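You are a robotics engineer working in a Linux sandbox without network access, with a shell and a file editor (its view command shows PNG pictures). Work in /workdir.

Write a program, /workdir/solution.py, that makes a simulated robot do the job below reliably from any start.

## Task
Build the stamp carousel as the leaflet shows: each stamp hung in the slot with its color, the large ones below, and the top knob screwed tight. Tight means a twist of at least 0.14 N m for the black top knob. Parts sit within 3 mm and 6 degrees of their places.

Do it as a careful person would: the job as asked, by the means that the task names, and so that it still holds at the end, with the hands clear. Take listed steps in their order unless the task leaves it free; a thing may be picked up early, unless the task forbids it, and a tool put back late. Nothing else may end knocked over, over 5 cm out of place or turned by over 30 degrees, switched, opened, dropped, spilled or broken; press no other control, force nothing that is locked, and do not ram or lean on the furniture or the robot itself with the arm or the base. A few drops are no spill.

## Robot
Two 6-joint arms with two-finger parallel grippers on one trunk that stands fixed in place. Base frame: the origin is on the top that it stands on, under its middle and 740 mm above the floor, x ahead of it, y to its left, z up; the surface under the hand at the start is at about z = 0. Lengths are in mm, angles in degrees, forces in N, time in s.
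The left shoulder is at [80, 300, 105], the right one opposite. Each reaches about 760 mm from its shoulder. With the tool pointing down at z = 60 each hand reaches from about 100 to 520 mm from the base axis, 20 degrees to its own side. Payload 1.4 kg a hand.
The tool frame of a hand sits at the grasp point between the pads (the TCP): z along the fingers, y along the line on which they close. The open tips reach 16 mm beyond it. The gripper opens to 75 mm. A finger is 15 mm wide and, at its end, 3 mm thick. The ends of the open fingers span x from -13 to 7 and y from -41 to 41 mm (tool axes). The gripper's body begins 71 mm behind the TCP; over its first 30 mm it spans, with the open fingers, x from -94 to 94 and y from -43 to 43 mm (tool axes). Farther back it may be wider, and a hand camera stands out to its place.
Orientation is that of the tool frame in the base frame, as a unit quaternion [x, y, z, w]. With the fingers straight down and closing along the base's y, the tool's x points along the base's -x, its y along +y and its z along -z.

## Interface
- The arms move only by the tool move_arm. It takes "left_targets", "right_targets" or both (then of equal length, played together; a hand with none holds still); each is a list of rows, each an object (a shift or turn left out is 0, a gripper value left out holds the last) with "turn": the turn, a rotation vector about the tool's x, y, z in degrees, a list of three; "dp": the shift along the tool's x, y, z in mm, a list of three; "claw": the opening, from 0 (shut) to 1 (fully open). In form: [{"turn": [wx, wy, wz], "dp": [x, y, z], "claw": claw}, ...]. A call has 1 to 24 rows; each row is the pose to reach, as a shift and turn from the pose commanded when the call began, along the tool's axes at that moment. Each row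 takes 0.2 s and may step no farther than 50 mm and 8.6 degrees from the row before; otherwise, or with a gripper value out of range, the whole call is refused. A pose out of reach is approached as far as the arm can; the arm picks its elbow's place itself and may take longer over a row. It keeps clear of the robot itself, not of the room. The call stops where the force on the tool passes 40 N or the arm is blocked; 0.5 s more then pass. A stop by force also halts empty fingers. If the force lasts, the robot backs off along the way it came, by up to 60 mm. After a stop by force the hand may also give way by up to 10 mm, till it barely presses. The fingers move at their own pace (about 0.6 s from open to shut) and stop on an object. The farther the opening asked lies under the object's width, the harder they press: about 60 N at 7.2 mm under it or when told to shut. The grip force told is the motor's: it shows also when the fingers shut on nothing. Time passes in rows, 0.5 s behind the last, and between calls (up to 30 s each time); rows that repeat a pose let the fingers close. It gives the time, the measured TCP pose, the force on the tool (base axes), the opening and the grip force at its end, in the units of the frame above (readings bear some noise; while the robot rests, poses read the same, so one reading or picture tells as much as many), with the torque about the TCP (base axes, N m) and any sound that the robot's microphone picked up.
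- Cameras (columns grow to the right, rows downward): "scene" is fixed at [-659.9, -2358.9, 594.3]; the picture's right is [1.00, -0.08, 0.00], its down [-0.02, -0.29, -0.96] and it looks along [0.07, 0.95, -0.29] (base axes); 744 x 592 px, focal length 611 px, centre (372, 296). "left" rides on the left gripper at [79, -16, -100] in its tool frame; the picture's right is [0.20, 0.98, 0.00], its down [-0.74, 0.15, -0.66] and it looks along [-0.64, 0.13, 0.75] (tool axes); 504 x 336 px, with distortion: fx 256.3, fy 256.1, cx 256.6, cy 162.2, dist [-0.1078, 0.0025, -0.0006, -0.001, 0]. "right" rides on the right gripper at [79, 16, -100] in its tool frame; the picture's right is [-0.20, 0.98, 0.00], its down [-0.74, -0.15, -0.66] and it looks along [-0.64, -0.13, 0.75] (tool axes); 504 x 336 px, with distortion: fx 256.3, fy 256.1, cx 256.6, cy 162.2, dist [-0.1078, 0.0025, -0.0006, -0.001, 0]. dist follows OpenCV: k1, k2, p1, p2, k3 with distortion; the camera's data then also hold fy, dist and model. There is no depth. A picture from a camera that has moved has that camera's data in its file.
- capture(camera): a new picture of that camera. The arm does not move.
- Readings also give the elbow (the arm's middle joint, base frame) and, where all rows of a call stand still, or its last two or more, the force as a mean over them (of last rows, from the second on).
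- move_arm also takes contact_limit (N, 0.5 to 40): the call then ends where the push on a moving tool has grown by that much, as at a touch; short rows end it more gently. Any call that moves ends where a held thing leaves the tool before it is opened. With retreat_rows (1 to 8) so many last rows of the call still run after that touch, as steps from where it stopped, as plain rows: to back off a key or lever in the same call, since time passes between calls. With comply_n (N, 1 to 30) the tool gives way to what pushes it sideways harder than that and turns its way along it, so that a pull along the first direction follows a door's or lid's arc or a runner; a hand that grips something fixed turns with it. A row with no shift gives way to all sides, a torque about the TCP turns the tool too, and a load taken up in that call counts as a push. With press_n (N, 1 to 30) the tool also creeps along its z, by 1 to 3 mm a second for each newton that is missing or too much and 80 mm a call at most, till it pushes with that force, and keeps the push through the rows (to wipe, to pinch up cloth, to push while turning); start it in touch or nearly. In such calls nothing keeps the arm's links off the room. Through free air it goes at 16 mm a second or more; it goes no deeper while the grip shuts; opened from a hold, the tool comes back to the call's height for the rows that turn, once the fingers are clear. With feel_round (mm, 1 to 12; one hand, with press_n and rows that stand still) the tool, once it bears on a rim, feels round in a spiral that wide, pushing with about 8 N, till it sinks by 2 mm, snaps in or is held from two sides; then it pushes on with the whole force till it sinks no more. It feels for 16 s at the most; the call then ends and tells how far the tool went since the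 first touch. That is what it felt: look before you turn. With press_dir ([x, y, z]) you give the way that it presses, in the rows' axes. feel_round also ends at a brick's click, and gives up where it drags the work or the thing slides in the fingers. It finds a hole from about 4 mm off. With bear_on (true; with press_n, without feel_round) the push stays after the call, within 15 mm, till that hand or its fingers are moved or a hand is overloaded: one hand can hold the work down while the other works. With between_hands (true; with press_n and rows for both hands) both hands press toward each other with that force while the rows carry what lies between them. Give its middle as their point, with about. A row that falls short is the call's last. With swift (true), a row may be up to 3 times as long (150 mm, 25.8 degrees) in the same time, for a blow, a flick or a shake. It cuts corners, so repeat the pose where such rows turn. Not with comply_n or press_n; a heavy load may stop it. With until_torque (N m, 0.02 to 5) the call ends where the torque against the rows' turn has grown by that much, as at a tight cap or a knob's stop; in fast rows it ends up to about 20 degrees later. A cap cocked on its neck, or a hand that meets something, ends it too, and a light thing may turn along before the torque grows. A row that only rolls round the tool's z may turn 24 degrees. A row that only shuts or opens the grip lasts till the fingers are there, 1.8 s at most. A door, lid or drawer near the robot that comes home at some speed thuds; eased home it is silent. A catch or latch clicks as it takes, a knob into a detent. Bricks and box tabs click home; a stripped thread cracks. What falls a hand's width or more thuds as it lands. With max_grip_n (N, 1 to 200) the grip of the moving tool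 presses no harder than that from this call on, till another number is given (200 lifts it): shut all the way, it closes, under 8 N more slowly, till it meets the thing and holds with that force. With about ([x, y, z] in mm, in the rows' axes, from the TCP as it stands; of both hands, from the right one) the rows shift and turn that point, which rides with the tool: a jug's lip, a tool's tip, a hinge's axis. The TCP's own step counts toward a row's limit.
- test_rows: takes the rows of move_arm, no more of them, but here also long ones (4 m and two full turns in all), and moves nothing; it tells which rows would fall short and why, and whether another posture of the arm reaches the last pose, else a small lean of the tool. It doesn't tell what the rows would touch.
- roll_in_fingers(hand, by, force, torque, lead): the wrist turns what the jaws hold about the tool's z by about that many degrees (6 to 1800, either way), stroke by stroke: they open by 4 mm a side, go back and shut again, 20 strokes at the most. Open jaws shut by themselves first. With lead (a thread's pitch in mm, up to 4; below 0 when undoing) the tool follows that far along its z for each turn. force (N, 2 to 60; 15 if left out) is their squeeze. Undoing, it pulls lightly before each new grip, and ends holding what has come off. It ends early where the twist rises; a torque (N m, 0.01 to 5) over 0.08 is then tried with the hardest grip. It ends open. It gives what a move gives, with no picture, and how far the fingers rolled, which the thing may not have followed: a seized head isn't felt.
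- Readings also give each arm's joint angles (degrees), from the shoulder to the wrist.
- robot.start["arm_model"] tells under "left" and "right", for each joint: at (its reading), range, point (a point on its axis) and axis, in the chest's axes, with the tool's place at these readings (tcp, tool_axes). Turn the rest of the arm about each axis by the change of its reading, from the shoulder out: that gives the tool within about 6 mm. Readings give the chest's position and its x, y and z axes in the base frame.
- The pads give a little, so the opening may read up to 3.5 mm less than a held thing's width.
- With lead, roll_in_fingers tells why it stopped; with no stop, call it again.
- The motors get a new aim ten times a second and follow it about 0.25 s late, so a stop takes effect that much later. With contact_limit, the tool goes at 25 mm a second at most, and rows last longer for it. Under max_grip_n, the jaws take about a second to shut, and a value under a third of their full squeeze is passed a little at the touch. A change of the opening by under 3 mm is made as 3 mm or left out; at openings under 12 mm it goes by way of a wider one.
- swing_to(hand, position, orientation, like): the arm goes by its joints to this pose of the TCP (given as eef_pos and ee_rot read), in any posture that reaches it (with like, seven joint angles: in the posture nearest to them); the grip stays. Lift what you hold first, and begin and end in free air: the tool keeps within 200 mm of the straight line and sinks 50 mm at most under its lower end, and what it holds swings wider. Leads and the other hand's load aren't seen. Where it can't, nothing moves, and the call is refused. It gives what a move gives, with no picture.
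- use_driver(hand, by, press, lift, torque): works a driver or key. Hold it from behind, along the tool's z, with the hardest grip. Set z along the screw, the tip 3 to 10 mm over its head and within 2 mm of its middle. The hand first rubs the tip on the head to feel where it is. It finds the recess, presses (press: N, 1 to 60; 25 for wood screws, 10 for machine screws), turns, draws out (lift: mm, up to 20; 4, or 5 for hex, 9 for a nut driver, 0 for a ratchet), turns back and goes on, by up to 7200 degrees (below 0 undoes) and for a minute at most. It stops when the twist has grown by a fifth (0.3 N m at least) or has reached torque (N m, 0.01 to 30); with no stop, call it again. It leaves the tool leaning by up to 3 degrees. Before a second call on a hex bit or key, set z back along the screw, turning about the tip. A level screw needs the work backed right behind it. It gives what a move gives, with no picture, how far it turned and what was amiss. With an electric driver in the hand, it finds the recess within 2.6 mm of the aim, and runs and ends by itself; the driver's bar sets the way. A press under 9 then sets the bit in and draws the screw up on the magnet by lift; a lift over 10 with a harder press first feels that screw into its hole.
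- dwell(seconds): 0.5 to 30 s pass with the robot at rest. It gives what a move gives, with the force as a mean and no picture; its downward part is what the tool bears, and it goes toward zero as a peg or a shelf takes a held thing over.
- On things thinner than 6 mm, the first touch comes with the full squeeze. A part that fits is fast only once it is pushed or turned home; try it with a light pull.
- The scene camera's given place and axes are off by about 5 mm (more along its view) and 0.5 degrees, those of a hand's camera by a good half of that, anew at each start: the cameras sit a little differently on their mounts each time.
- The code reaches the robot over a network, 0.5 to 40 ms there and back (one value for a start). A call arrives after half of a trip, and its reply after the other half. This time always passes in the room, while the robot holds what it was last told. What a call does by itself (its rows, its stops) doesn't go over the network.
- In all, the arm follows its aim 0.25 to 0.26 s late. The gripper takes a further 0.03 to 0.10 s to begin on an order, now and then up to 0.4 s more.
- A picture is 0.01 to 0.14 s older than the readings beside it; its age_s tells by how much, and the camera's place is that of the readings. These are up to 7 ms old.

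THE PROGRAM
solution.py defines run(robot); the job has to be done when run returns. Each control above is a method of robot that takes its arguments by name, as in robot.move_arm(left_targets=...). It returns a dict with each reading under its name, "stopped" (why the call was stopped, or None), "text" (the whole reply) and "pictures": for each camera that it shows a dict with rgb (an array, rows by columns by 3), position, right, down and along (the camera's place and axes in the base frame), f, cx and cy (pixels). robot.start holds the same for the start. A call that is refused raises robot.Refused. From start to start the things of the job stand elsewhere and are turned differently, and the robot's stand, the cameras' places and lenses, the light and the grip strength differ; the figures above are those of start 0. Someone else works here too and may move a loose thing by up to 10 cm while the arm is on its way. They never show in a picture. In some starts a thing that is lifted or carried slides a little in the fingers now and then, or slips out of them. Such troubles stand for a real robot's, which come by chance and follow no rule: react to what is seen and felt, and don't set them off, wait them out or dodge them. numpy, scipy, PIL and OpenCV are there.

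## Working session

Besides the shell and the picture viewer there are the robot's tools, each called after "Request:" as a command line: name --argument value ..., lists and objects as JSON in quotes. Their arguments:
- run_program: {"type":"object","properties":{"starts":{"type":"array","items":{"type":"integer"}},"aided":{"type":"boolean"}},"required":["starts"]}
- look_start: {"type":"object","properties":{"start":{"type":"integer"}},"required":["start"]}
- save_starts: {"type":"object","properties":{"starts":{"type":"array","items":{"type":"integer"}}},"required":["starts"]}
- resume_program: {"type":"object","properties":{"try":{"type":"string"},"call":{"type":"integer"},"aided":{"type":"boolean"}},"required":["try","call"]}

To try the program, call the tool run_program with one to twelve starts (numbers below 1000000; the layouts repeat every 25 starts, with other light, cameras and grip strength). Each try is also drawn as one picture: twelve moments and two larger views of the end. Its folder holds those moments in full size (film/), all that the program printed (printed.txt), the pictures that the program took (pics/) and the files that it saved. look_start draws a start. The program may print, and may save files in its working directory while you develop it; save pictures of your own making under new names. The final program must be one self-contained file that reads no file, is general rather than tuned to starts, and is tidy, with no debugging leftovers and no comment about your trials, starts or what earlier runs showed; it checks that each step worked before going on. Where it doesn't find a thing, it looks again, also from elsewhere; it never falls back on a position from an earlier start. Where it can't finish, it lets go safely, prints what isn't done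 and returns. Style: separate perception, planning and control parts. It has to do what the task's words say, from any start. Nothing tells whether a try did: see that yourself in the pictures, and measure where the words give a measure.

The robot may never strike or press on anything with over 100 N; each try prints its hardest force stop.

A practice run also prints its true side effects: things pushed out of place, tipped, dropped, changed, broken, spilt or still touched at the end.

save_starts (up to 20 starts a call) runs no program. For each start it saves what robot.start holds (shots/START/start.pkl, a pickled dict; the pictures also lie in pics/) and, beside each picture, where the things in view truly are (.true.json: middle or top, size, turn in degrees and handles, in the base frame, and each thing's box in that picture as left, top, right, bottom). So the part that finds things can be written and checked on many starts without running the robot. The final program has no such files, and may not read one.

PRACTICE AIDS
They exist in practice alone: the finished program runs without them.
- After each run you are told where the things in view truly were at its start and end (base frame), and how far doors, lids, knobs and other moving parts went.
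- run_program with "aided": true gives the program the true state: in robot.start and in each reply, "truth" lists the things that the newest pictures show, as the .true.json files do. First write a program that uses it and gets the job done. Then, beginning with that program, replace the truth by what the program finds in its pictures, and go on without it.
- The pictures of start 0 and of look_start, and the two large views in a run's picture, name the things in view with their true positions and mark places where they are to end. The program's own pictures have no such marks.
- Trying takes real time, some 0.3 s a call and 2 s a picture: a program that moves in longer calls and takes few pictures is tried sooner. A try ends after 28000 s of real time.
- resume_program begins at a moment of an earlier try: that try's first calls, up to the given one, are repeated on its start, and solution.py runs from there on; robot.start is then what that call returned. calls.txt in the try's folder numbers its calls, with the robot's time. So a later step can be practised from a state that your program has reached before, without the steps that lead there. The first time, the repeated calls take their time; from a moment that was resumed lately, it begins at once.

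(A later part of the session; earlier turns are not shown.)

View /tmp/a.png

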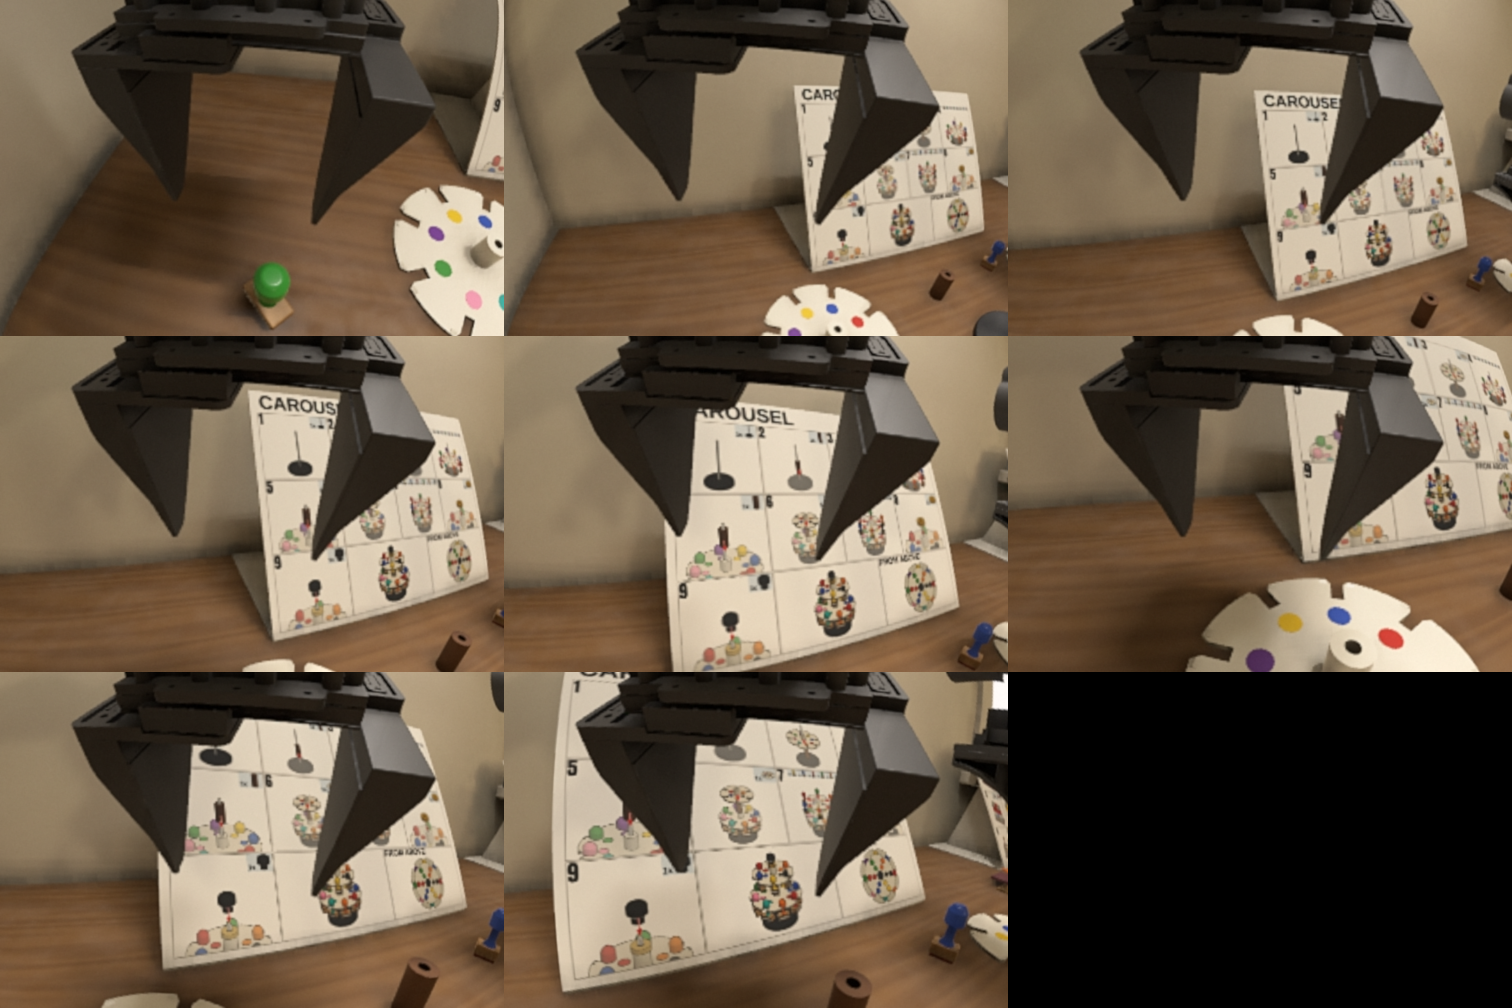

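View /workdir/runs/004_start0/film.png

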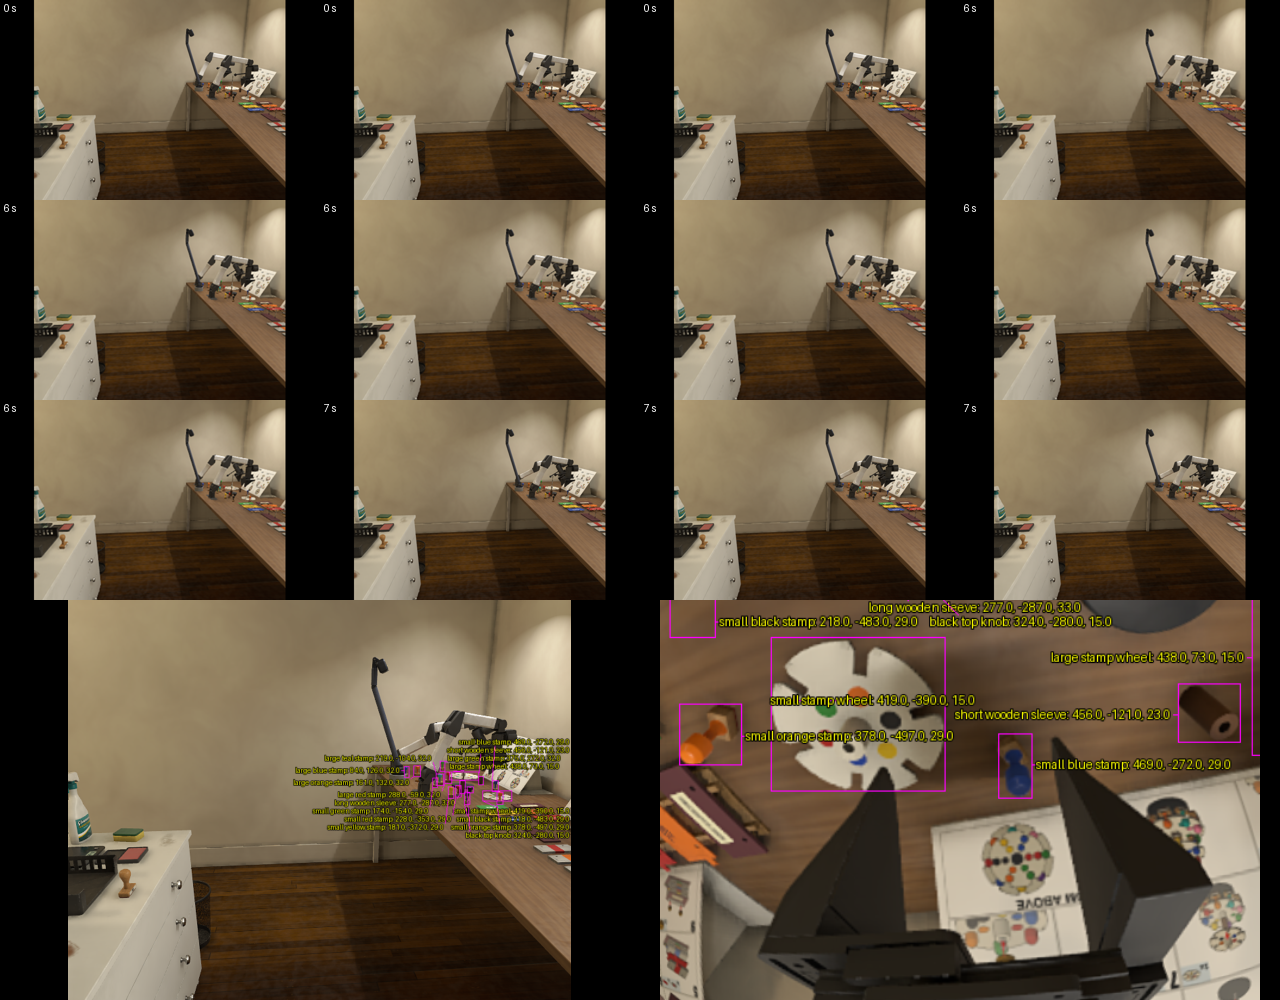

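```bash
cd /workdir; mkdir -p dev; python3 - <<'E'
import pickle,numpy as np
from scipy.spatial.transform import Rotation as Rot
np.set_printoptions(precision=3,suppress=True)
for s in [0,1,7,22]:
  d=pickle.load(open(f'shots/{s}/start.pkl','rb'))
  for h in ('left','right'):
    m=d['arm_model'][h]; P=np.array(m['point']);A=np.array(m['axis']);T=np.array(m['tool_axes']);tcp=np.array(m['tcp'])
    # W = intersection of axes 5, 6
    a=np.linalg.lstsq(np.c_[A[5],-A[6]],P[6]-P[5],rcond=None)[0]; W=P[5]+a[0]*A[5]
    u=P[3]-P[1]; f=P[4]-P[3]
    print(s,h,np.linalg.norm(u).round(2),np.linalg.norm(f).round(2),np.linalg.norm(W-P[4]).round(2),T@(tcp-W),T@A[6], (np.degrees(np.arctan2(np.hypot(*u[:2]),u[2]))-m['at'][1]).round(2),(np.degrees(np.arctan2(np.hypot(*f[:2]),f[2]))-m['at'][1]-m['at'][3]).round(2), (W-P[4])@A[5])
    R=Rot.from_quat(d[h+'_ee_rot']).as_matrix(); p=d['pictures'][h]
    print('   cam',R.T@(p['position']-d[h+'_eef_pos']),R.T@p['right'],R.T@p['down'],R.T@p['along'])
E
python3 - <<'E'
import cv2
im=cv2.imread('/workdir/shots/6/pics/000_scene.png')
a=cv2.resize(im[60:300,230:630],None,fx=3.5,fy=3.5,interpolation=cv2.INTER_CUBIC)
cv2.imwrite('/tmp/a.png',a)
E
```

```text
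0 left 263.97 252.27 74.04 [ 44.042  -0.036 166.335] [ 0. -0. -1.] -0.0 -13.77 0.013418333831123048
   cam [  78.659  -17.147 -101.916] [ 0.202  0.979 -0.002] [-0.739  0.151 -0.656] [-0.642  0.134  0.754]
0 right 264.09 252.24 74.01 [ 43.948  -0.008 166.286] [-0.  0.  1.] 0.0 -13.75 0.08900914287746306
   cam [  78.28    16.777 -100.638] [-0.204  0.979 -0.001] [-0.738 -0.154 -0.656] [-0.643 -0.133  0.754]
1 left 264.0 252.24 73.96 [ 44.037   0.052 166.299] [ 0. -0. -1.] 0.0 -13.77 -0.006575729513137432
   cam [  78.055  -17.243 -101.495] [ 0.203  0.979 -0.001] [-0.739  0.152 -0.656] [-0.642  0.134  0.755]
1 right 264.08 252.2 73.98 [ 43.955  -0.011 166.26 ] [-0.  0.  1.] -0.0 -13.75 0.01285225673985232
   cam [  78.64    16.7   -100.699] [-0.203  0.979  0.002] [-0.739 -0.152 -0.656] [-0.642 -0.135  0.755]
7 left 264.06 252.26 73.92 [ 43.997   0.064 166.324] [ 0. -0. -1.] 0.01 -13.74 -0.00013619114199429436
   cam [  79.169  -16.689 -101.045] [ 0.202  0.979 -0.001] [-0.739  0.152 -0.657] [-0.643  0.133  0.754]
7 right 264.08 252.23 74.09 [ 43.966  -0.041 166.237] [ 0. -0.  1.] -0.0 -13.77 0.04976134369798696
   cam [  78.288   16.532 -100.5  ] [-0.203  0.979  0.001] [-0.74  -0.153 -0.655] [-0.641 -0.134  0.755]
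22 left 264.03 252.19 73.99 [ 44.042  -0.058 166.297] [ 0. -0. -1.] -0.0 -13.77 0.07173220034566315
   cam [  78.136  -16.507 -101.343] [0.205 0.979 0.002] [-0.737  0.155 -0.658] [-0.644  0.134  0.753]
22 right 264.07 252.26 74.01 [ 44.044   0.069 166.251] [-0.  0.  1.] -0.01 -13.74 -0.031973026630107454
   cam [  78.832   16.686 -100.309] [-0.203  0.979  0.001] [-0.737 -0.152 -0.658] [-0.644 -0.134  0.753]
```

View /tmp/a.png

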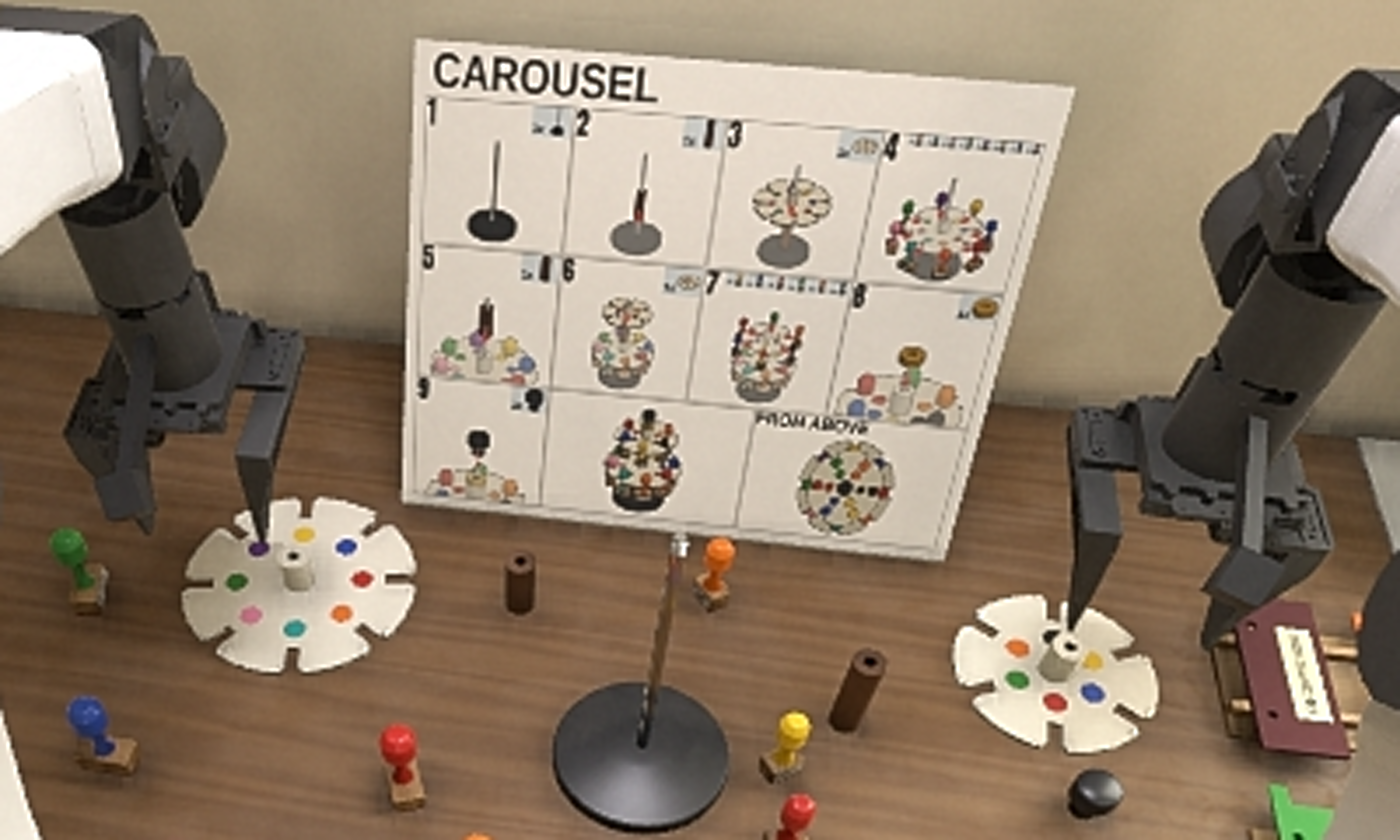

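```bash
cd /workdir; cat > dev/kin.py <<'E'
import numpy as np
from scipy.spatial.transform import Rotation as Rot
D=np.pi/180
def rx(a):
    c,s=np.cos(a*D),np.sin(a*D); return np.array([[1,0,0],[0,c,-s],[0,s,c]])
def ry(a):
    c,s=np.cos(a*D),np.sin(a*D); return np.array([[c,0,s],[0,1,0],[-s,0,c]])
def rz(a):
    c,s=np.cos(a*D),np.sin(a*D); return np.array([[c,-s,0],[s,c,0],[0,0,1]])
def T(R=np.eye(3),p=(0,0,0)):
    M=np.eye(4);M[:3,:3]=R;M[:3,3]=p;return M
def inv(M):
    return T(M[:3,:3].T,-M[:3,:3].T@M[:3,3])
def pose(p,yaw=0,tilt=0,side=0):
    return T(rz(yaw)@ry(180-tilt)@rx(side),p)
SIDE={'left':1,'right':-1}
LO=np.array([-148,-88,2,-88,-88,-118.]);HI=np.array([148,118,175,88,88,118.])
OFF=np.array([44,0,166.3])
def canon(h,j):
    s=-SIDE[h]; return np.array([s*j[0],j[1],j[3],j[4],s*(j[5]-90),s*j[6]])
def uncanon(h,q):
    s=-SIDE[h]; return [s*q[0],q[1],0,q[2],q[3],90+s*q[4],s*q[5]]
def chain(h,q):
    R1=rz(q[0]); S=np.array([60,300*SIDE[h],105.])+R1@[20,0,0]
    d=lambda a:R1@[np.sin(a*D),0,np.cos(a*D)]
    E=S+264*d(q[1]); J=E+252.24*d(q[1]+q[2]-13.76); ph=q[1]+q[2]+q[3]; W=J+74*d(ph)
    R=R1@ry(ph)@rx(q[4])@rz(q[5])
    return S,E,J,W,T(R,W+R@OFF)
def fk(h,q): return chain(h,q)[-1]
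def ik(h,M):
    R=M[:3,:3]; W=M[:3,3]-R@OFF-[60,300*SIDE[h],105]
    y=np.arctan2(W[1],W[0])/D; A=rz(-y)@R
    a=np.arcsin(np.clip(-A[1,2],-1,1))/D; ph=(np.arctan2(A[0,2],A[2,2])/D)%360; b=np.arctan2(A[1,0],A[1,1])/D
    r=np.hypot(W[0],W[1])-20-74*np.sin(ph*D); z=W[2]-74*np.cos(ph*D)
    c=(r*r+z*z-264**2-252.24**2)/(2*264*252.24)
    if abs(c)>1: return None
    e=np.arccos(c); q2=(np.arctan2(r,z)-np.arctan2(252.24*np.sin(e),264+252.24*c))/D; q3=e/D+13.76
    return np.array([y,q2,q3,ph-q2-q3,a,b])
def margin(q):
    return -99 if q is None else min((q-LO).min(),(HI-q).min())
def read(r,h):
    return T(Rot.from_quat(r[h+'_ee_rot']).as_matrix(),r[h+'_eef_pos'])
def diff(A,B):
    return B[:3,3]-A[:3,3],Rot.from_matrix(B[:3,:3]@A[:3,:3].T).as_rotvec(degrees=True)
E
cat > dev/drv.py <<'E'
import pickle
from kin import *
class Drv:
    def __init__(s,robot):
        s.r=robot; s.last=robot.start; s.log=[]; s.cmd={}; s.claw={'left':1,'right':1}
    def call(s,name,tag=None,**k):
        r=getattr(s.r,name)(**k)
        if 'left_eef_pos' in r: s.last=r
        s.log.append(dict(name=name,tag=tag,args=k,cmd={h:M.copy() for h,M in s.cmd.items()},r=r))
        if r.get('stopped'): print('STOP',name,tag,r['stopped'])
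        return r
    def sync(s,h,M=None):
        if M is None:
            M=read(s.last,h); M[2,3]+=20
        s.cmd[h]=M
        return s.call('swing_to',hand=h,position=M[:3,3].tolist(),orientation=Rot.from_matrix(M[:3,:3]).as_quat().tolist())
    def q(s,h): return canon(h,s.last[h+'_joint angles'])
    def rows(s,h,Ms,claw=None,tag=None,**k):
        if claw is not None: s.claw[h]=claw
        for i in range(0,len(Ms),24):
            I=inv(s.cmd[h]); rows=[]
            for M in Ms[i:i+24]:
                X=I@M; rows.append(dict(dp=X[:3,3].tolist(),turn=Rot.from_matrix(X[:3,:3]).as_rotvec(degrees=True).tolist(),claw=s.claw[h]))
            s.cmd[h]=M.copy()
            r=s.call('move_arm',tag=tag,**{h+'_targets':rows},**k)
            if r['stopped']: break
        return r
    def line(s,h,M,step=30,hold=0,**k):
        A=s.cmd[h]; dp,dr=diff(A,M); n=int(max(1,np.ceil(np.linalg.norm(dp)/step),np.ceil(np.linalg.norm(dr)/8)))
        return s.rows(h,[T(Rot.from_rotvec(dr*i/n,degrees=True).as_matrix()@A[:3,:3],A[:3,3]+dp*i/n) for i in range(1,n+1)]+[M]*hold,**k)
    def joint(s,h,M,hold=0,**k):
        a=ik(h,s.cmd[h]); b=ik(h,M) if np.ndim(M)==2 else np.array(M,float)
        assert margin(b)>0,(b,M)
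        for n in range(1,200):
            Ms=[fk(h,a+(b-a)*i/n) for i in range(n+1)]
            if all(np.linalg.norm(diff(x,y)[0])<40 and np.linalg.norm(diff(x,y)[1])<8 for x,y in zip(Ms,Ms[1:])): break
        return s.rows(h,Ms[1:]+[Ms[-1]]*hold,**k)
    def cap(s,c,tag=None): return s.call('capture',tag=tag,camera=c)
    def save(s,f='log.pkl'): pickle.dump(dict(start=s.r.start,log=s.log),open(f,'wb'))
E
python3 - <<'E'
import sys; sys.path.insert(0,'/workdir/dev')
from kin import *
import pickle
np.set_printoptions(precision=2,suppress=True)
for s in [0,7]:
  d=pickle.load(open(f'/workdir/shots/{s}/start.pkl','rb'))
  for h in SIDE:
    q=canon(h,d[h+'_joint angles']); print(q,diff(fk(h,q),read(d,h)),ik(h,read(d,h)))
for tilt in (0,10,20,30,40,50,60):
    print(tilt,[ (z,(lambda a:(a[0],a[-1]) if a else None)([r for r in range(60,800,10) if margin(ik('left',pose([60+r,300,z],0,tilt)))>3])) for z in (10,50,100,170,230,275)])
for tilt in (-20,-30,-40,-50,-60):
  for yaw in (70,90,110):
    print(tilt,yaw,[ (z,(lambda a:(a[0],a[-1]) if a else None)([r for r in range(60,800,10) if margin(ik('left',pose([60+r,300,z],yaw,tilt)))>3])) for z in (10,50,100,170,230,275)])
E
cat > solution.py <<'E'
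import sys,os
sys.path.insert(0,'/workdir/dev')
print(os.getcwd(),os.listdir('.'),os.cpu_count())
from drv import *
np.set_printoptions(precision=2,suppress=True)
def run(robot):
    d=Drv(robot)
    h='left'
    d.sync(h,pose([400,293,140]))
    rng=np.random.default_rng(0)
    c=np.array([454,260,0.])
    n=0
    while n<26:
        yaw=rng.uniform(-100,100); tilt=rng.uniform(-45,20); dist=rng.uniform(190,300)
        R=pose([0,0,0],yaw,tilt)[:3,:3]
        look=R@[-0.42,0.1,0.9]; look/=np.linalg.norm(look)
        M=T(R,c-look*dist-R@[79,-16,-100])
        if margin(ik(h,M))<5 or M[2,3]<95 or M[1,3]<190: continue
        n+=1
        r=d.joint(h,M,hold=1); 
        print(n,round(yaw),round(tilt),d.q(h)-ik(h,M),list(r['pictures']))
        if h not in r['pictures']: d.cap(h)
        if n%6==0: d.cap('scene')
    d.save()
E
```

```text
[-0.5 24.9 76.3 78.6  1.  -1.1] (array([ 0.16, -0.39, -0.01]), array([-0.03, -0.04, -0.02])) [-0.55 24.89 76.3  78.56  1.03 -1.12]
[ 0.5 25.4 73.9 81.2 -1.   0.4] (array([-0.18, -0.06, -0.22]), array([0.04, 0.06, 0.02])) [ 0.48 25.42 73.94 81.21 -1.04  0.36]
[62.6 22.5 81.2 78.1 -1.  61.3] (array([ 0.24, -0.06,  0.25]), array([-0.03, -0.01,  0.09])) [62.58 22.55 81.07 78.2  -0.98 61.19]
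[ 0.7 25.6 73.9 81.3 -1.  -0.6] (array([-0.01, -0.37,  0.42]), array([ 0.03, -0.11, -0.03])) [ 0.63 25.49 73.95 81.25 -1.03 -0.64]
0 [(10, (60, 460)), (50, (60, 440)), (100, (60, 400)), (170, None), (230, None), (275, None)]
10 [(10, (60, 510)), (50, (60, 490)), (100, (60, 460)), (170, (130, 390)), (230, None), (275, None)]
20 [(10, (60, 550)), (50, (60, 540)), (100, (60, 520)), (170, (100, 470)), (230, (190, 380)), (275, None)]
30 [(10, (70, 600)), (50, (60, 580)), (100, (60, 560)), (170, (80, 520)), (230, (130, 470)), (275, (200, 400))]
40 [(10, (120, 640)), (50, (100, 630)), (100, (80, 610)), (170, (80, 570)), (230, (90, 530)), (275, (130, 480))]
50 [(10, (210, 680)), (50, (140, 670)), (100, (110, 650)), (170, (100, 620)), (230, (100, 580)), (275, (100, 540))]
60 [(10, (290, 710)), (50, (190, 710)), (100, (160, 690)), (170, (130, 670)), (230, (130, 630)), (275, (130, 600))]
-20 70 [(10, (60, 440)), (50, (60, 410)), (100, (90, 350)), (170, None), (230, None), (275, None)]
-20 90 [(10, (60, 500)), (50, (60, 480)), (100, (90, 430)), (170, None), (230, None), (275, None)]
-20 110 [(10, (60, 550)), (50, (60, 530)), (100, (100, 500)), (170, (210, 420)), (230, None), (275, None)]
-30 70 [(10, (60, 410)), (50, (60, 380)), (100, (100, 300)), (170, None), (230, None), (275, None)]
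-30 90 [(10, (60, 490)), (50, (60, 470)), (100, (100, 420)), (170, None), (230, None), (275, None)]
-30 110 [(10, (60, 560)), (50, (60, 550)), (100, (110, 520)), (170, (210, 450)), (230, None), (275, None)]
-40 70 [(10, (60, 370)), (50, (60, 330)), (100, None), (170, None), (230, None), (275, None)]
-40 90 [(10, (60, 480)), (50, (60, 450)), (100, (110, 400)), (170, None), (230, None), (275, None)]
-40 110 [(10, (60, 560)), (50, (60, 550)), (100, (110, 540)), (170, (220, 480)), (230, None), (275, None)]
-50 70 [(10, (60, 320)), (50, (60, 270)), (100, None), (170, None), (230, None), (275, None)]
-50 90 [(10, (60, 450)), (50, (60, 430)), (100, (130, 360)), (170, None), (230, None), (275, None)]
-50 110 [(10, (60, 570)), (50, (60, 560)), (100, (110, 550)), (170, (230, 500)), (230, None), (275, None)]
-60 70 [(10, (60, 250)), (50, (60, 190)), (100, None), (170, None), (230, None), (275, None)]
-60 90 [(10, (60, 410)), (50, (60, 370)), (100, None), (170, None), (230, None), (275, None)]
-60 110 [(10, (60, 570)), (50, (60, 570)), (100, (110, 560)), (170, (260, 530)), (230, None), (275, None)]
```

Request:
run_program --starts '[6]' --aided true

```text
start 6: the program ran to its end; ended at 67 s after 57 calls; force stops 0; side effects: none; picture: runs/005_start6/film.png
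truly, at the start (base frame, mm): long wooden sleeve middle [389.0, -147.0, 33.0], turned -24.0 degrees; large stamp wheel middle [454.0, 260.0, 15.0], turned -80.0 degrees; large red stamp middle [286.0, 144.0, 32.0], turned 24.0 degrees; large blue stamp middle [277.0, 347.0, 32.0], turned 88.0 degrees; large purple stamp middle [188.0, 199.0, 32.0], turned 134.0 degrees; large green stamp middle [417.0, 412.0, 32.0], turned 13.0 degrees; large pink stamp middle [180.0, 258.0, 32.0], turned 84.0 degrees; large orange stamp middle [215.0, 81.0, 32.0], turned -63.0 degrees; short wooden sleeve middle [460.0, 92.0, 23.0], turned 71.0 degrees; small stamp wheel middle [454.0, -294.0, 15.0], turned -5.0 degrees; small black stamp middle [226.0, -165.0, 29.0], turned 141.0 degrees; small orange stamp middle [486.0, -47.0, 29.0], turned -144.0 degrees; small green stamp middle [140.0, -298.0, 29.0], turned -172.0 degrees; small red stamp middle [279.0, -108.0, 29.0], turned 112.0 degrees; small blue stamp middle [159.0, -49.0, 29.0], turned -54.0 degrees; small yellow stamp middle [340.0, -104.0, 29.0], turned -54.0 degrees
truly, at the end (base frame, mm): long wooden sleeve middle [389.0, -147.0, 33.0], turned -24.0 degrees; large stamp wheel middle [454.0, 260.0, 15.0], turned -80.0 degrees; large red stamp middle [286.0, 144.0, 32.0], turned 24.0 degrees; large blue stamp middle [277.0, 347.0, 32.0], turned 88.0 degrees; large purple stamp middle [188.0, 199.0, 32.0], turned 134.0 degrees; large green stamp middle [417.0, 412.0, 32.0], turned 13.0 degrees; large pink stamp middle [180.0, 258.0, 32.0], turned 84.0 degrees; large orange stamp middle [215.0, 81.0, 32.0], turned -63.0 degrees; short wooden sleeve middle [460.0, 92.0, 23.0], turned 71.0 degrees; small stamp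 wheel middle [454.0, -294.0, 15.0], turned -5.0 degrees; small black stamp middle [226.0, -165.0, 29.0], turned 141.0 degrees; small orange stamp middle [486.0, -47.0, 29.0], turned -144.0 degrees; small green stamp middle [140.0, -298.0, 29.0], turned -172.0 degrees; small red stamp middle [279.0, -108.0, 29.0], turned 112.0 degrees; small blue stamp middle [159.0, -49.0, 29.0], turned -54.0 degrees; small yellow stamp middle [340.0, -104.0, 29.0], turned -54.0 degrees
/workdir/runs/005_start6 ['.link', 'solution.py', 'printed.txt', 'pics'] 2
1 21 2 [ 0.27 -1.06  1.2   1.2   1.23  1.38] []
2 -65 11 [-0.4   1.41 -0.53  0.84 -1.12 -1.34] []
3 -3 13 [ 0.53  0.99 -0.74  1.    1.23  1.14] []
4 -60 16 [-0.37 -0.99 -0.88  1.08 -1.35 -1.25] []
5 -12 17 [ 0.66  1.05 -0.67  1.08  1.38  1.4 ] []
6 -17 3 [ 0.23 -1.12  1.21 -1.69  0.93 -1.02] []
7 -70 18 [-0.36  1.1  -0.42  0.81 -1.24 -1.01] []
8 -17 8 [ 0.42 -0.53 -0.65  1.2   1.44  1.2 ] []
9 92 -21 [-0.41 -1.2   1.16 -0.85 -1.18  0.93] []
10 -2 18 [ 0.56  1.14 -0.95  1.15  1.46 -0.82] []
11 -21 14 [-0.22 -0.97  1.38 -1.18 -0.97 -0.75] []
12 96 -7 [-0.35 -1.25  1.25 -1.07 -1.25  1.12] []
13 -63 18 [-0.37  1.56 -0.94 -0.03 -1.13 -1.16] []
14 -4 8 [ 0.33 -1.29  1.56  0.79  1.41  1.15] []
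15 42 6 [ 0.43 -1.44  1.7  -1.56  0.94  1.14] []
16 6 8 [ 0.12  1.41 -0.6   0.75 -1.32 -1.19] []
17 -75 2 [-0.51 -1.18 -0.28  0.96 -1.2  -1.13] []
18 -62 11 [-0.06  0.92 -1.05  1.46 -1.43  0.73] []
19 -21 19 [ 0.35  0.76 -0.65  1.12  1.19  1.09] []
20 -54 4 [ 0.44 -0.85  1.16 -1.03  1.1  -1.24] []
21 70 8 [ 0.46 -1.04  0.24  0.97  1.17  1.15] []
22 -7 9 [-0.12  1.46 -0.6   0.9  -1.19 -1.17] []
23 43 19 [ 0.51  1.5  -0.71  1.12  1.3   1.14] []
24 78 -4 [-0.19 -1.18  1.05 -1.04 -1.46  1.08] []
25 -61 18 [-0.32  1.63 -1.31  1.32 -1.09 -1.  ] []
26 6 10 [ 0.66 -0.94  1.26  0.87  1.26  1.31] []
```

```bash
cd /workdir; cat > dev/mont.py <<'E'
import cv2,numpy as np,sys
def mont(ims,n=3,f='/tmp/a.png',s=1):
    ims=list(ims)
    while len(ims)%n: ims.append(ims[0]*0)
    m=np.vstack([np.hstack(ims[i:i+n]) for i in range(0,len(ims),n)])
    if s!=1: m=cv2.resize(m,None,fx=s,fy=s,interpolation=cv2.INTER_AREA if s<1 else cv2.INTER_CUBIC)
    cv2.imwrite(f,m)
E
cd dev; python3 - <<'E'
import pickle
from mont import *
L=pickle.load(open('../runs/005_start6/log.pkl','rb'))['log']
P=[l for l in L if l['name']=='capture' and 'left' in l['r']['pictures']]
print(P[0]['r'].keys()); print({t['name'] for l in L for t in l['r'].get('truth',[])})
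print([t for l in P for t in l['r']['truth'] if 'foot' in t['name']][:1])
mont([l['r']['pictures']['left']['rgb'][...,::-1] for l in P[:6]])
E
```

```text
dict_keys(['stopped', 'text', 'taken', 'truth', 'pictures'])
{'small stamp wheel', 'large yellow stamp', 'long wooden sleeve', 'large teal stamp', 'small green stamp', 'large pink stamp', 'large green stamp', 'small blue stamp', 'large stamp wheel', 'large purple stamp', 'large orange stamp', 'large blue stamp', 'short wooden sleeve', 'small black stamp', 'large red stamp', 'small red stamp', 'small yellow stamp', 'small orange stamp'}
[]
```

View /tmp/a.png

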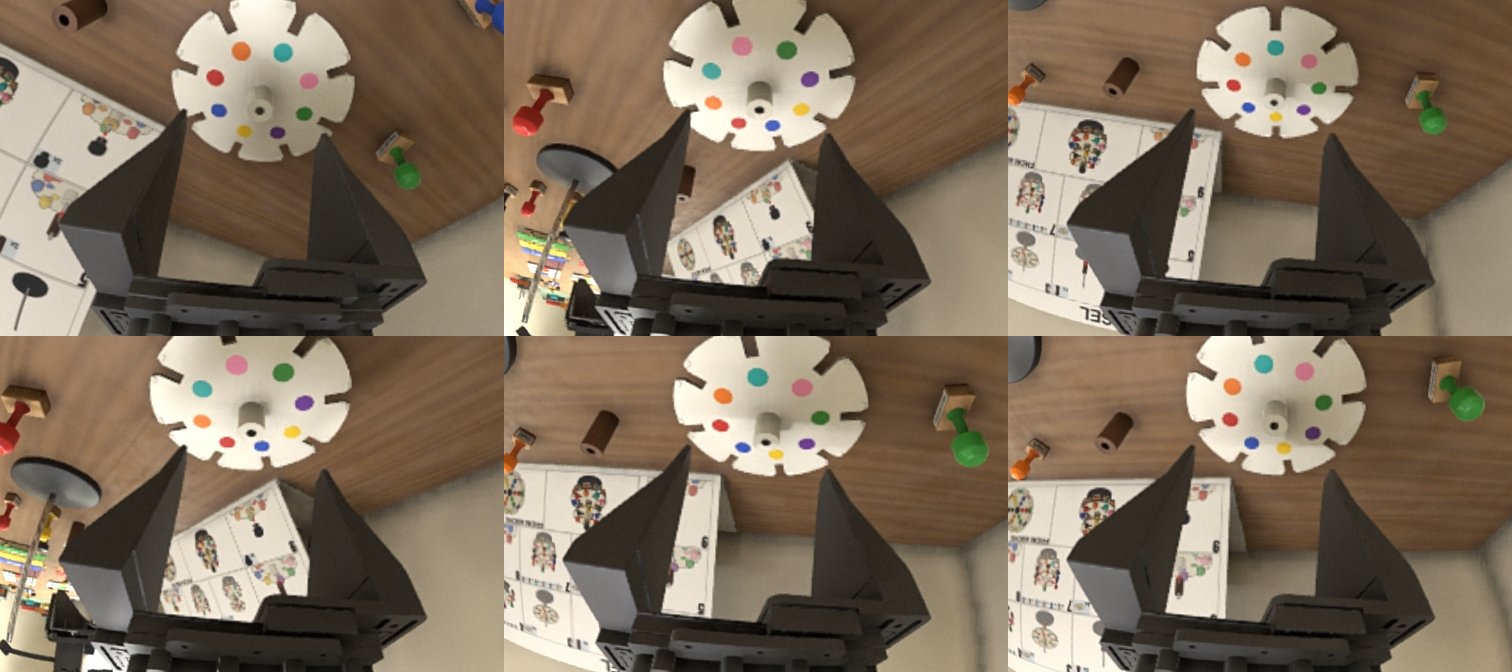

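```bash
cd /workdir/dev; cat > cam.py <<'E'
import cv2,numpy as np
from kin import *
def camT(p): 
    R=np.c_[p['right'],p['down'],p['along']]; u,_,v=np.linalg.svd(R); return T(u@v,p['position'])
def K(p): return np.array([[p['f'],0,p['cx']],[0,p.get('fy',p['f']),p['cy']],[0,0,1.]])
def dist(p): return np.array(p.get('dist',np.zeros(5)),float)
def proj(p,C,X):
    X=(np.atleast_2d(X)-C[:3,3])@C[:3,:3]; x=X[:,0]/X[:,2];y=X[:,1]/X[:,2]; k1,k2,p1,p2,k3=dist(p); r=x*x+y*y; s=1+r*(k1+r*(k2+r*k3))
    return np.c_[p['f']*(x*s+2*p1*x*y+p2*(r+2*x*x))+p['cx'],p.get('fy',p['f'])*(y*s+p1*(r+2*y*y)+2*p2*x*y)+p['cy']]
def ray(p,C,uv):
    u=cv2.undistortPointsIter(np.array(uv,float).reshape(-1,1,2),K(p),dist(p),None,None,(3,30,1e-9)).reshape(-1,2)
    return np.c_[u,np.ones(len(u))]@C[:3,:3].T
def onz(p,C,uv,z):
    d=ray(p,C,uv); return C[:3,3]+d*((z-C[2,3])/d[:,2])[:,None]
E
python3 - <<'E'
import pickle
from cam import *
p=pickle.load(open('../shots/6/start.pkl','rb'))['pictures']['scene']
C=camT(p)
for uv,z in [((413,275),10),((543,286),20),((361,366),8),((315,227),4),((346,205),0),((501,220),0)]: print(onz(p,C,[uv],z))
E
cd ..; cat > solution.py <<'E'
import sys,os
sys.path.insert(0,'/workdir/dev')
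from drv import *
np.set_printoptions(precision=2,suppress=True)
def run(robot):
    d=Drv(robot)
    d.sync('left',pose([400,293,140])); d.sync('right',pose([400,-293,140]))
    def view(h,c,yaw,tilt,dist,tag,via=True):
        R=pose([0,0,0],yaw,tilt)[:3,:3]
        look=R@[-0.35,0.1*SIDE[h],0.93]; look/=np.linalg.norm(look)
        M=T(R,np.array(c)-look*dist-R@[79,-16*SIDE[h],-100])
        print(tag,M[:3,3],ik(h,M))
        if margin(ik(h,M))<1: print('no'); return
        d.joint(h,M,hold=1); d.cap(h,tag)
    def up(h,z=150):
        M=d.cmd[h].copy(); M[2,3]=z; d.line(h,M)
    view('left',[417,412,35],17,10,200,'stamp0')
    d.joint('left',pose([425,412,110],17,25),hold=1);d.cap('left','s1')
    d.line('left',pose([425,412,45],17,25),hold=1);d.cap('left','s2')
    d.line('left',pose([432,418,45],17,40),hold=1);d.cap('left','s3')
    up('left',120)
    d.joint('left',pose([420,260,90],0,0),hold=1);d.cap('left','w1')
    d.line('left',pose([430,260,50],0,0),hold=1);d.cap('left','w2')
    d.line('left',pose([440,260,45],0,30),hold=1);d.cap('left','w3')
    d.line('left',pose([420,260,30],0,-15),hold=1);d.cap('left','w4')
    up('left',120)
    d.joint('left',pose([475,85,100],-27,20),hold=1);d.cap('left','sl1')
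    d.line('left',pose([475,85,50],-27,20),hold=1);d.cap('left','sl2')
    up('left',150)
    for y,z in [(60,220),(-20,220),(60,120),(-20,120)]:
        d.joint('left',pose([520,y+60,z+30],-15,62),hold=1);d.cap('left','leaf')
    d.joint('left',pose([420,260,150],0,20))
    d.joint('left',pose([160,60,110],-67,0),hold=1);d.cap('left','c0')
    d.line('left',pose([160,50,50],-67,0),hold=1);d.cap('left','c1')
    up('left',120)
    d.joint('left',pose([300,200,250],-30,40))
    d.joint('left',pose([345,-15,270],-45,40),hold=1);d.cap('left','p1')
    d.line('left',pose([345,-15,240],-45,30),hold=1);d.cap('left','p2')
    d.line('left',pose([345,-15,240],-45,50),hold=1);d.cap('left','p3')
    d.line('left',pose([260,100,240],-45,40))
    d.joint('right',pose([325,-290,90],0,0),hold=1);d.cap('right','k0')
    d.line('right',pose([325,-290,50],0,20),hold=1);d.cap('right','k1')
    d.line('right',pose([325,-290,45],0,40),hold=1);d.cap('right','k2')
    up('right',150)
    d.joint('left',pose([250,60,150],-80,35),hold=1)
    for yaw,tilt in [(0,0),(45,0),(90,0),(-60,0),(-90,0)]:
        d.joint('right',pose([230,-130,120],45+yaw,tilt),hold=1); d.cap('left','g'); d.cap('scene','g')
    d.save()
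E
```

```text
[[340.76231707 -12.62155714  10.        ]]
[[ 353.44414814 -307.08135515   20.        ]]
[[103.56264243  67.6042519    8.        ]]
[[453.90173774 257.37795627   4.        ]]
[[551.23343674 195.11650401   0.        ]]
[[ 566.20580376 -227.96923046    0.        ]]
```

```bash
cd /workdir; sed -i 's/\[325,-290,90\]/[375,-305,90]/; s/\[325,-290,50\]/[365,-305,50]/; s/\[325,-290,45\]/[365,-305,45]/; s/\[160,60,110\],-67/[110,45,110],-79/; s/\[160,50,50\],-67/[108,55,50],-79/' solution.py
```

```text
(no output)
```

Request:
run_program --starts '[6]' --aided true

```text
start 6: the program ran to its end; ended at 62 s after 70 calls; force stops 1, the hardest at 40 N; side effects: none; picture: runs/006_start6/film.png
truly, at the start (base frame, mm): long wooden sleeve middle [389.0, -147.0, 33.0], turned -24.0 degrees; large stamp wheel middle [454.0, 260.0, 15.0], turned -80.0 degrees; large red stamp middle [286.0, 144.0, 32.0], turned 24.0 degrees; large blue stamp middle [277.0, 347.0, 32.0], turned 88.0 degrees; large purple stamp middle [188.0, 199.0, 32.0], turned 134.0 degrees; large green stamp middle [417.0, 412.0, 32.0], turned 13.0 degrees; large pink stamp middle [180.0, 258.0, 32.0], turned 84.0 degrees; large orange stamp middle [215.0, 81.0, 32.0], turned -63.0 degrees; short wooden sleeve middle [460.0, 92.0, 23.0], turned 71.0 degrees; small stamp wheel middle [454.0, -294.0, 15.0], turned -5.0 degrees; small black stamp middle [226.0, -165.0, 29.0], turned 141.0 degrees; small orange stamp middle [486.0, -47.0, 29.0], turned -144.0 degrees; small green stamp middle [140.0, -298.0, 29.0], turned -172.0 degrees; small red stamp middle [279.0, -108.0, 29.0], turned 112.0 degrees; small blue stamp middle [159.0, -49.0, 29.0], turned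 -54.0 degrees; small yellow stamp middle [340.0, -104.0, 29.0], turned -54.0 degrees
truly, at the end (base frame, mm): long wooden sleeve middle [389.0, -147.0, 33.0], turned -24.0 degrees; large stamp wheel middle [470.0, 113.0, 15.0], turned -53.0 degrees; large red stamp middle [286.0, 144.0, 32.0], turned 24.0 degrees; large blue stamp middle [277.0, 347.0, 32.0], turned 88.0 degrees; large yellow stamp middle [214.0, 419.0, 32.0], turned -128.0 degrees; large purple stamp middle [188.0, 199.0, 32.0], turned 134.0 degrees; large pink stamp middle [180.0, 258.0, 32.0], turned 84.0 degrees; large teal stamp middle [152.0, 417.0, 32.0], turned -136.0 degrees; large orange stamp middle [215.0, 81.0, 32.0], turned -63.0 degrees; short wooden sleeve middle [463.0, 15.0, 23.0], turned 8.0 degrees; small stamp wheel middle [454.0, -294.0, 15.0], turned -5.0 degrees; small black stamp middle [226.0, -165.0, 29.0], turned 141.0 degrees; small orange stamp middle [486.0, -47.0, 29.0], turned -144.0 degrees; small green stamp middle [140.0, -298.0, 29.0], turned -172.0 degrees; small red stamp middle [279.0, -108.0, 29.0], turned 112.0 degrees; small blue stamp middle [159.0, -49.0, 29.0], turned -54.0 degrees
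stamp0 [412.25 406.34 121.48] [16.81 21.74 78.48 69.77 -0.03 -0.19]
STOP move_arm None stopped in row 4 (left hand): the force on the tool passed its limit at 40 N (the readings are from after the stop); the commanded pose is now the measured one
```

```bash
cd /workdir/dev; python3 - <<'E'
import pickle
from mont import *
L=pickle.load(open('../runs/006_start6/log.pkl','rb'))['log']
for i,l in enumerate(L[:32]):
    if 'left_eef_pos' in l['r']: print(i,l['cmd']['left'][:3,3].round(),l['r']['left_eef_pos'],l['r']['left_wrist_force'],l['r']['stopped'] and 'STOP')
P=[l for l in L if l['name']=='capture' and 'scene' not in l['r']['pictures']]
ims=[]
for l in P:
    im=cv2.rotate(list(l['r']['pictures'].values())[0]['rgb'][...,::-1].copy(),cv2.ROTATE_180); cv2.putText(im,l['tag'],(5,20),0,.7,(0,255,255),2); ims.append(im)
mont(ims[:12],4)
mont(ims[12:],4,'/tmp/b.png')
E
```

```text
0 [400. 293. 140.] [403.6, 291.1, 139.9] [-5.1, 0.0, -2.9] None
1 [400. 293. 140.] [400.7, 291.1, 140.4] [-6.3, -0.1, -4.2] None
2 [412. 406. 121.] [410.8, 403.4, 116.4] [7.6, 3.0, 2.4] None
4 [425. 412. 110.] [423.3, 408.2, 106.6] [5.8, 0.5, 3.1] None
6 [425. 412.  45.] [426.3, 409.3, 53.6] [1.6, -1.3, 2.6] None
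8 [432. 418.  45.] [430.4, 415.0, 38.4] [6.1, 0.9, 0.9] None
10 [432. 418. 120.] [438.0, 417.4, 113.7] [0.8, -0.7, -3.0] None
11 [420. 260.  90.] [421.0, 258.6, 92.5] [-7.9, 1.5, -2.6] None
13 [430. 260.  50.] [428.4, 259.0, 58.7] [0.5, 0.2, 2.6] None
15 [440. 260.  45.] [436.0, 259.8, 38.7] [7.2, -0.3, 0.1] None
17 [420. 260.  30.] [421.0, 259.8, 31.1] [-9.0, 0.1, -1.4] None
19 [420. 260. 120.] [420.6, 259.8, 46.2] [-5.5, -0.3, -2.7] None
20 [475.  85. 100.] [469.4, 90.3, 20.4] [8.2, -5.0, 0.9] None
22 [475.  85.  50.] [470.6, 90.1, 14.9] [-0.2, -1.1, 14.9] None
24 [475.  85. 150.] [477.8, 85.9, 64.9] [-0.7, -0.1, -2.8] None
25 [520. 120. 250.] [515.6, 114.7, 173.2] [6.0, -3.5, 1.9] None
27 [520.  40. 250.] [515.9, 41.0, 184.9] [-6.4, 4.8, -3.4] None
29 [520. 120. 150.] [517.9, 122.4, 79.6] [1.7, -1.0, 1.7] None
31 [520.  40. 150.] [517.0, 41.0, 86.8] [-6.3, 4.2, -0.6] None
```

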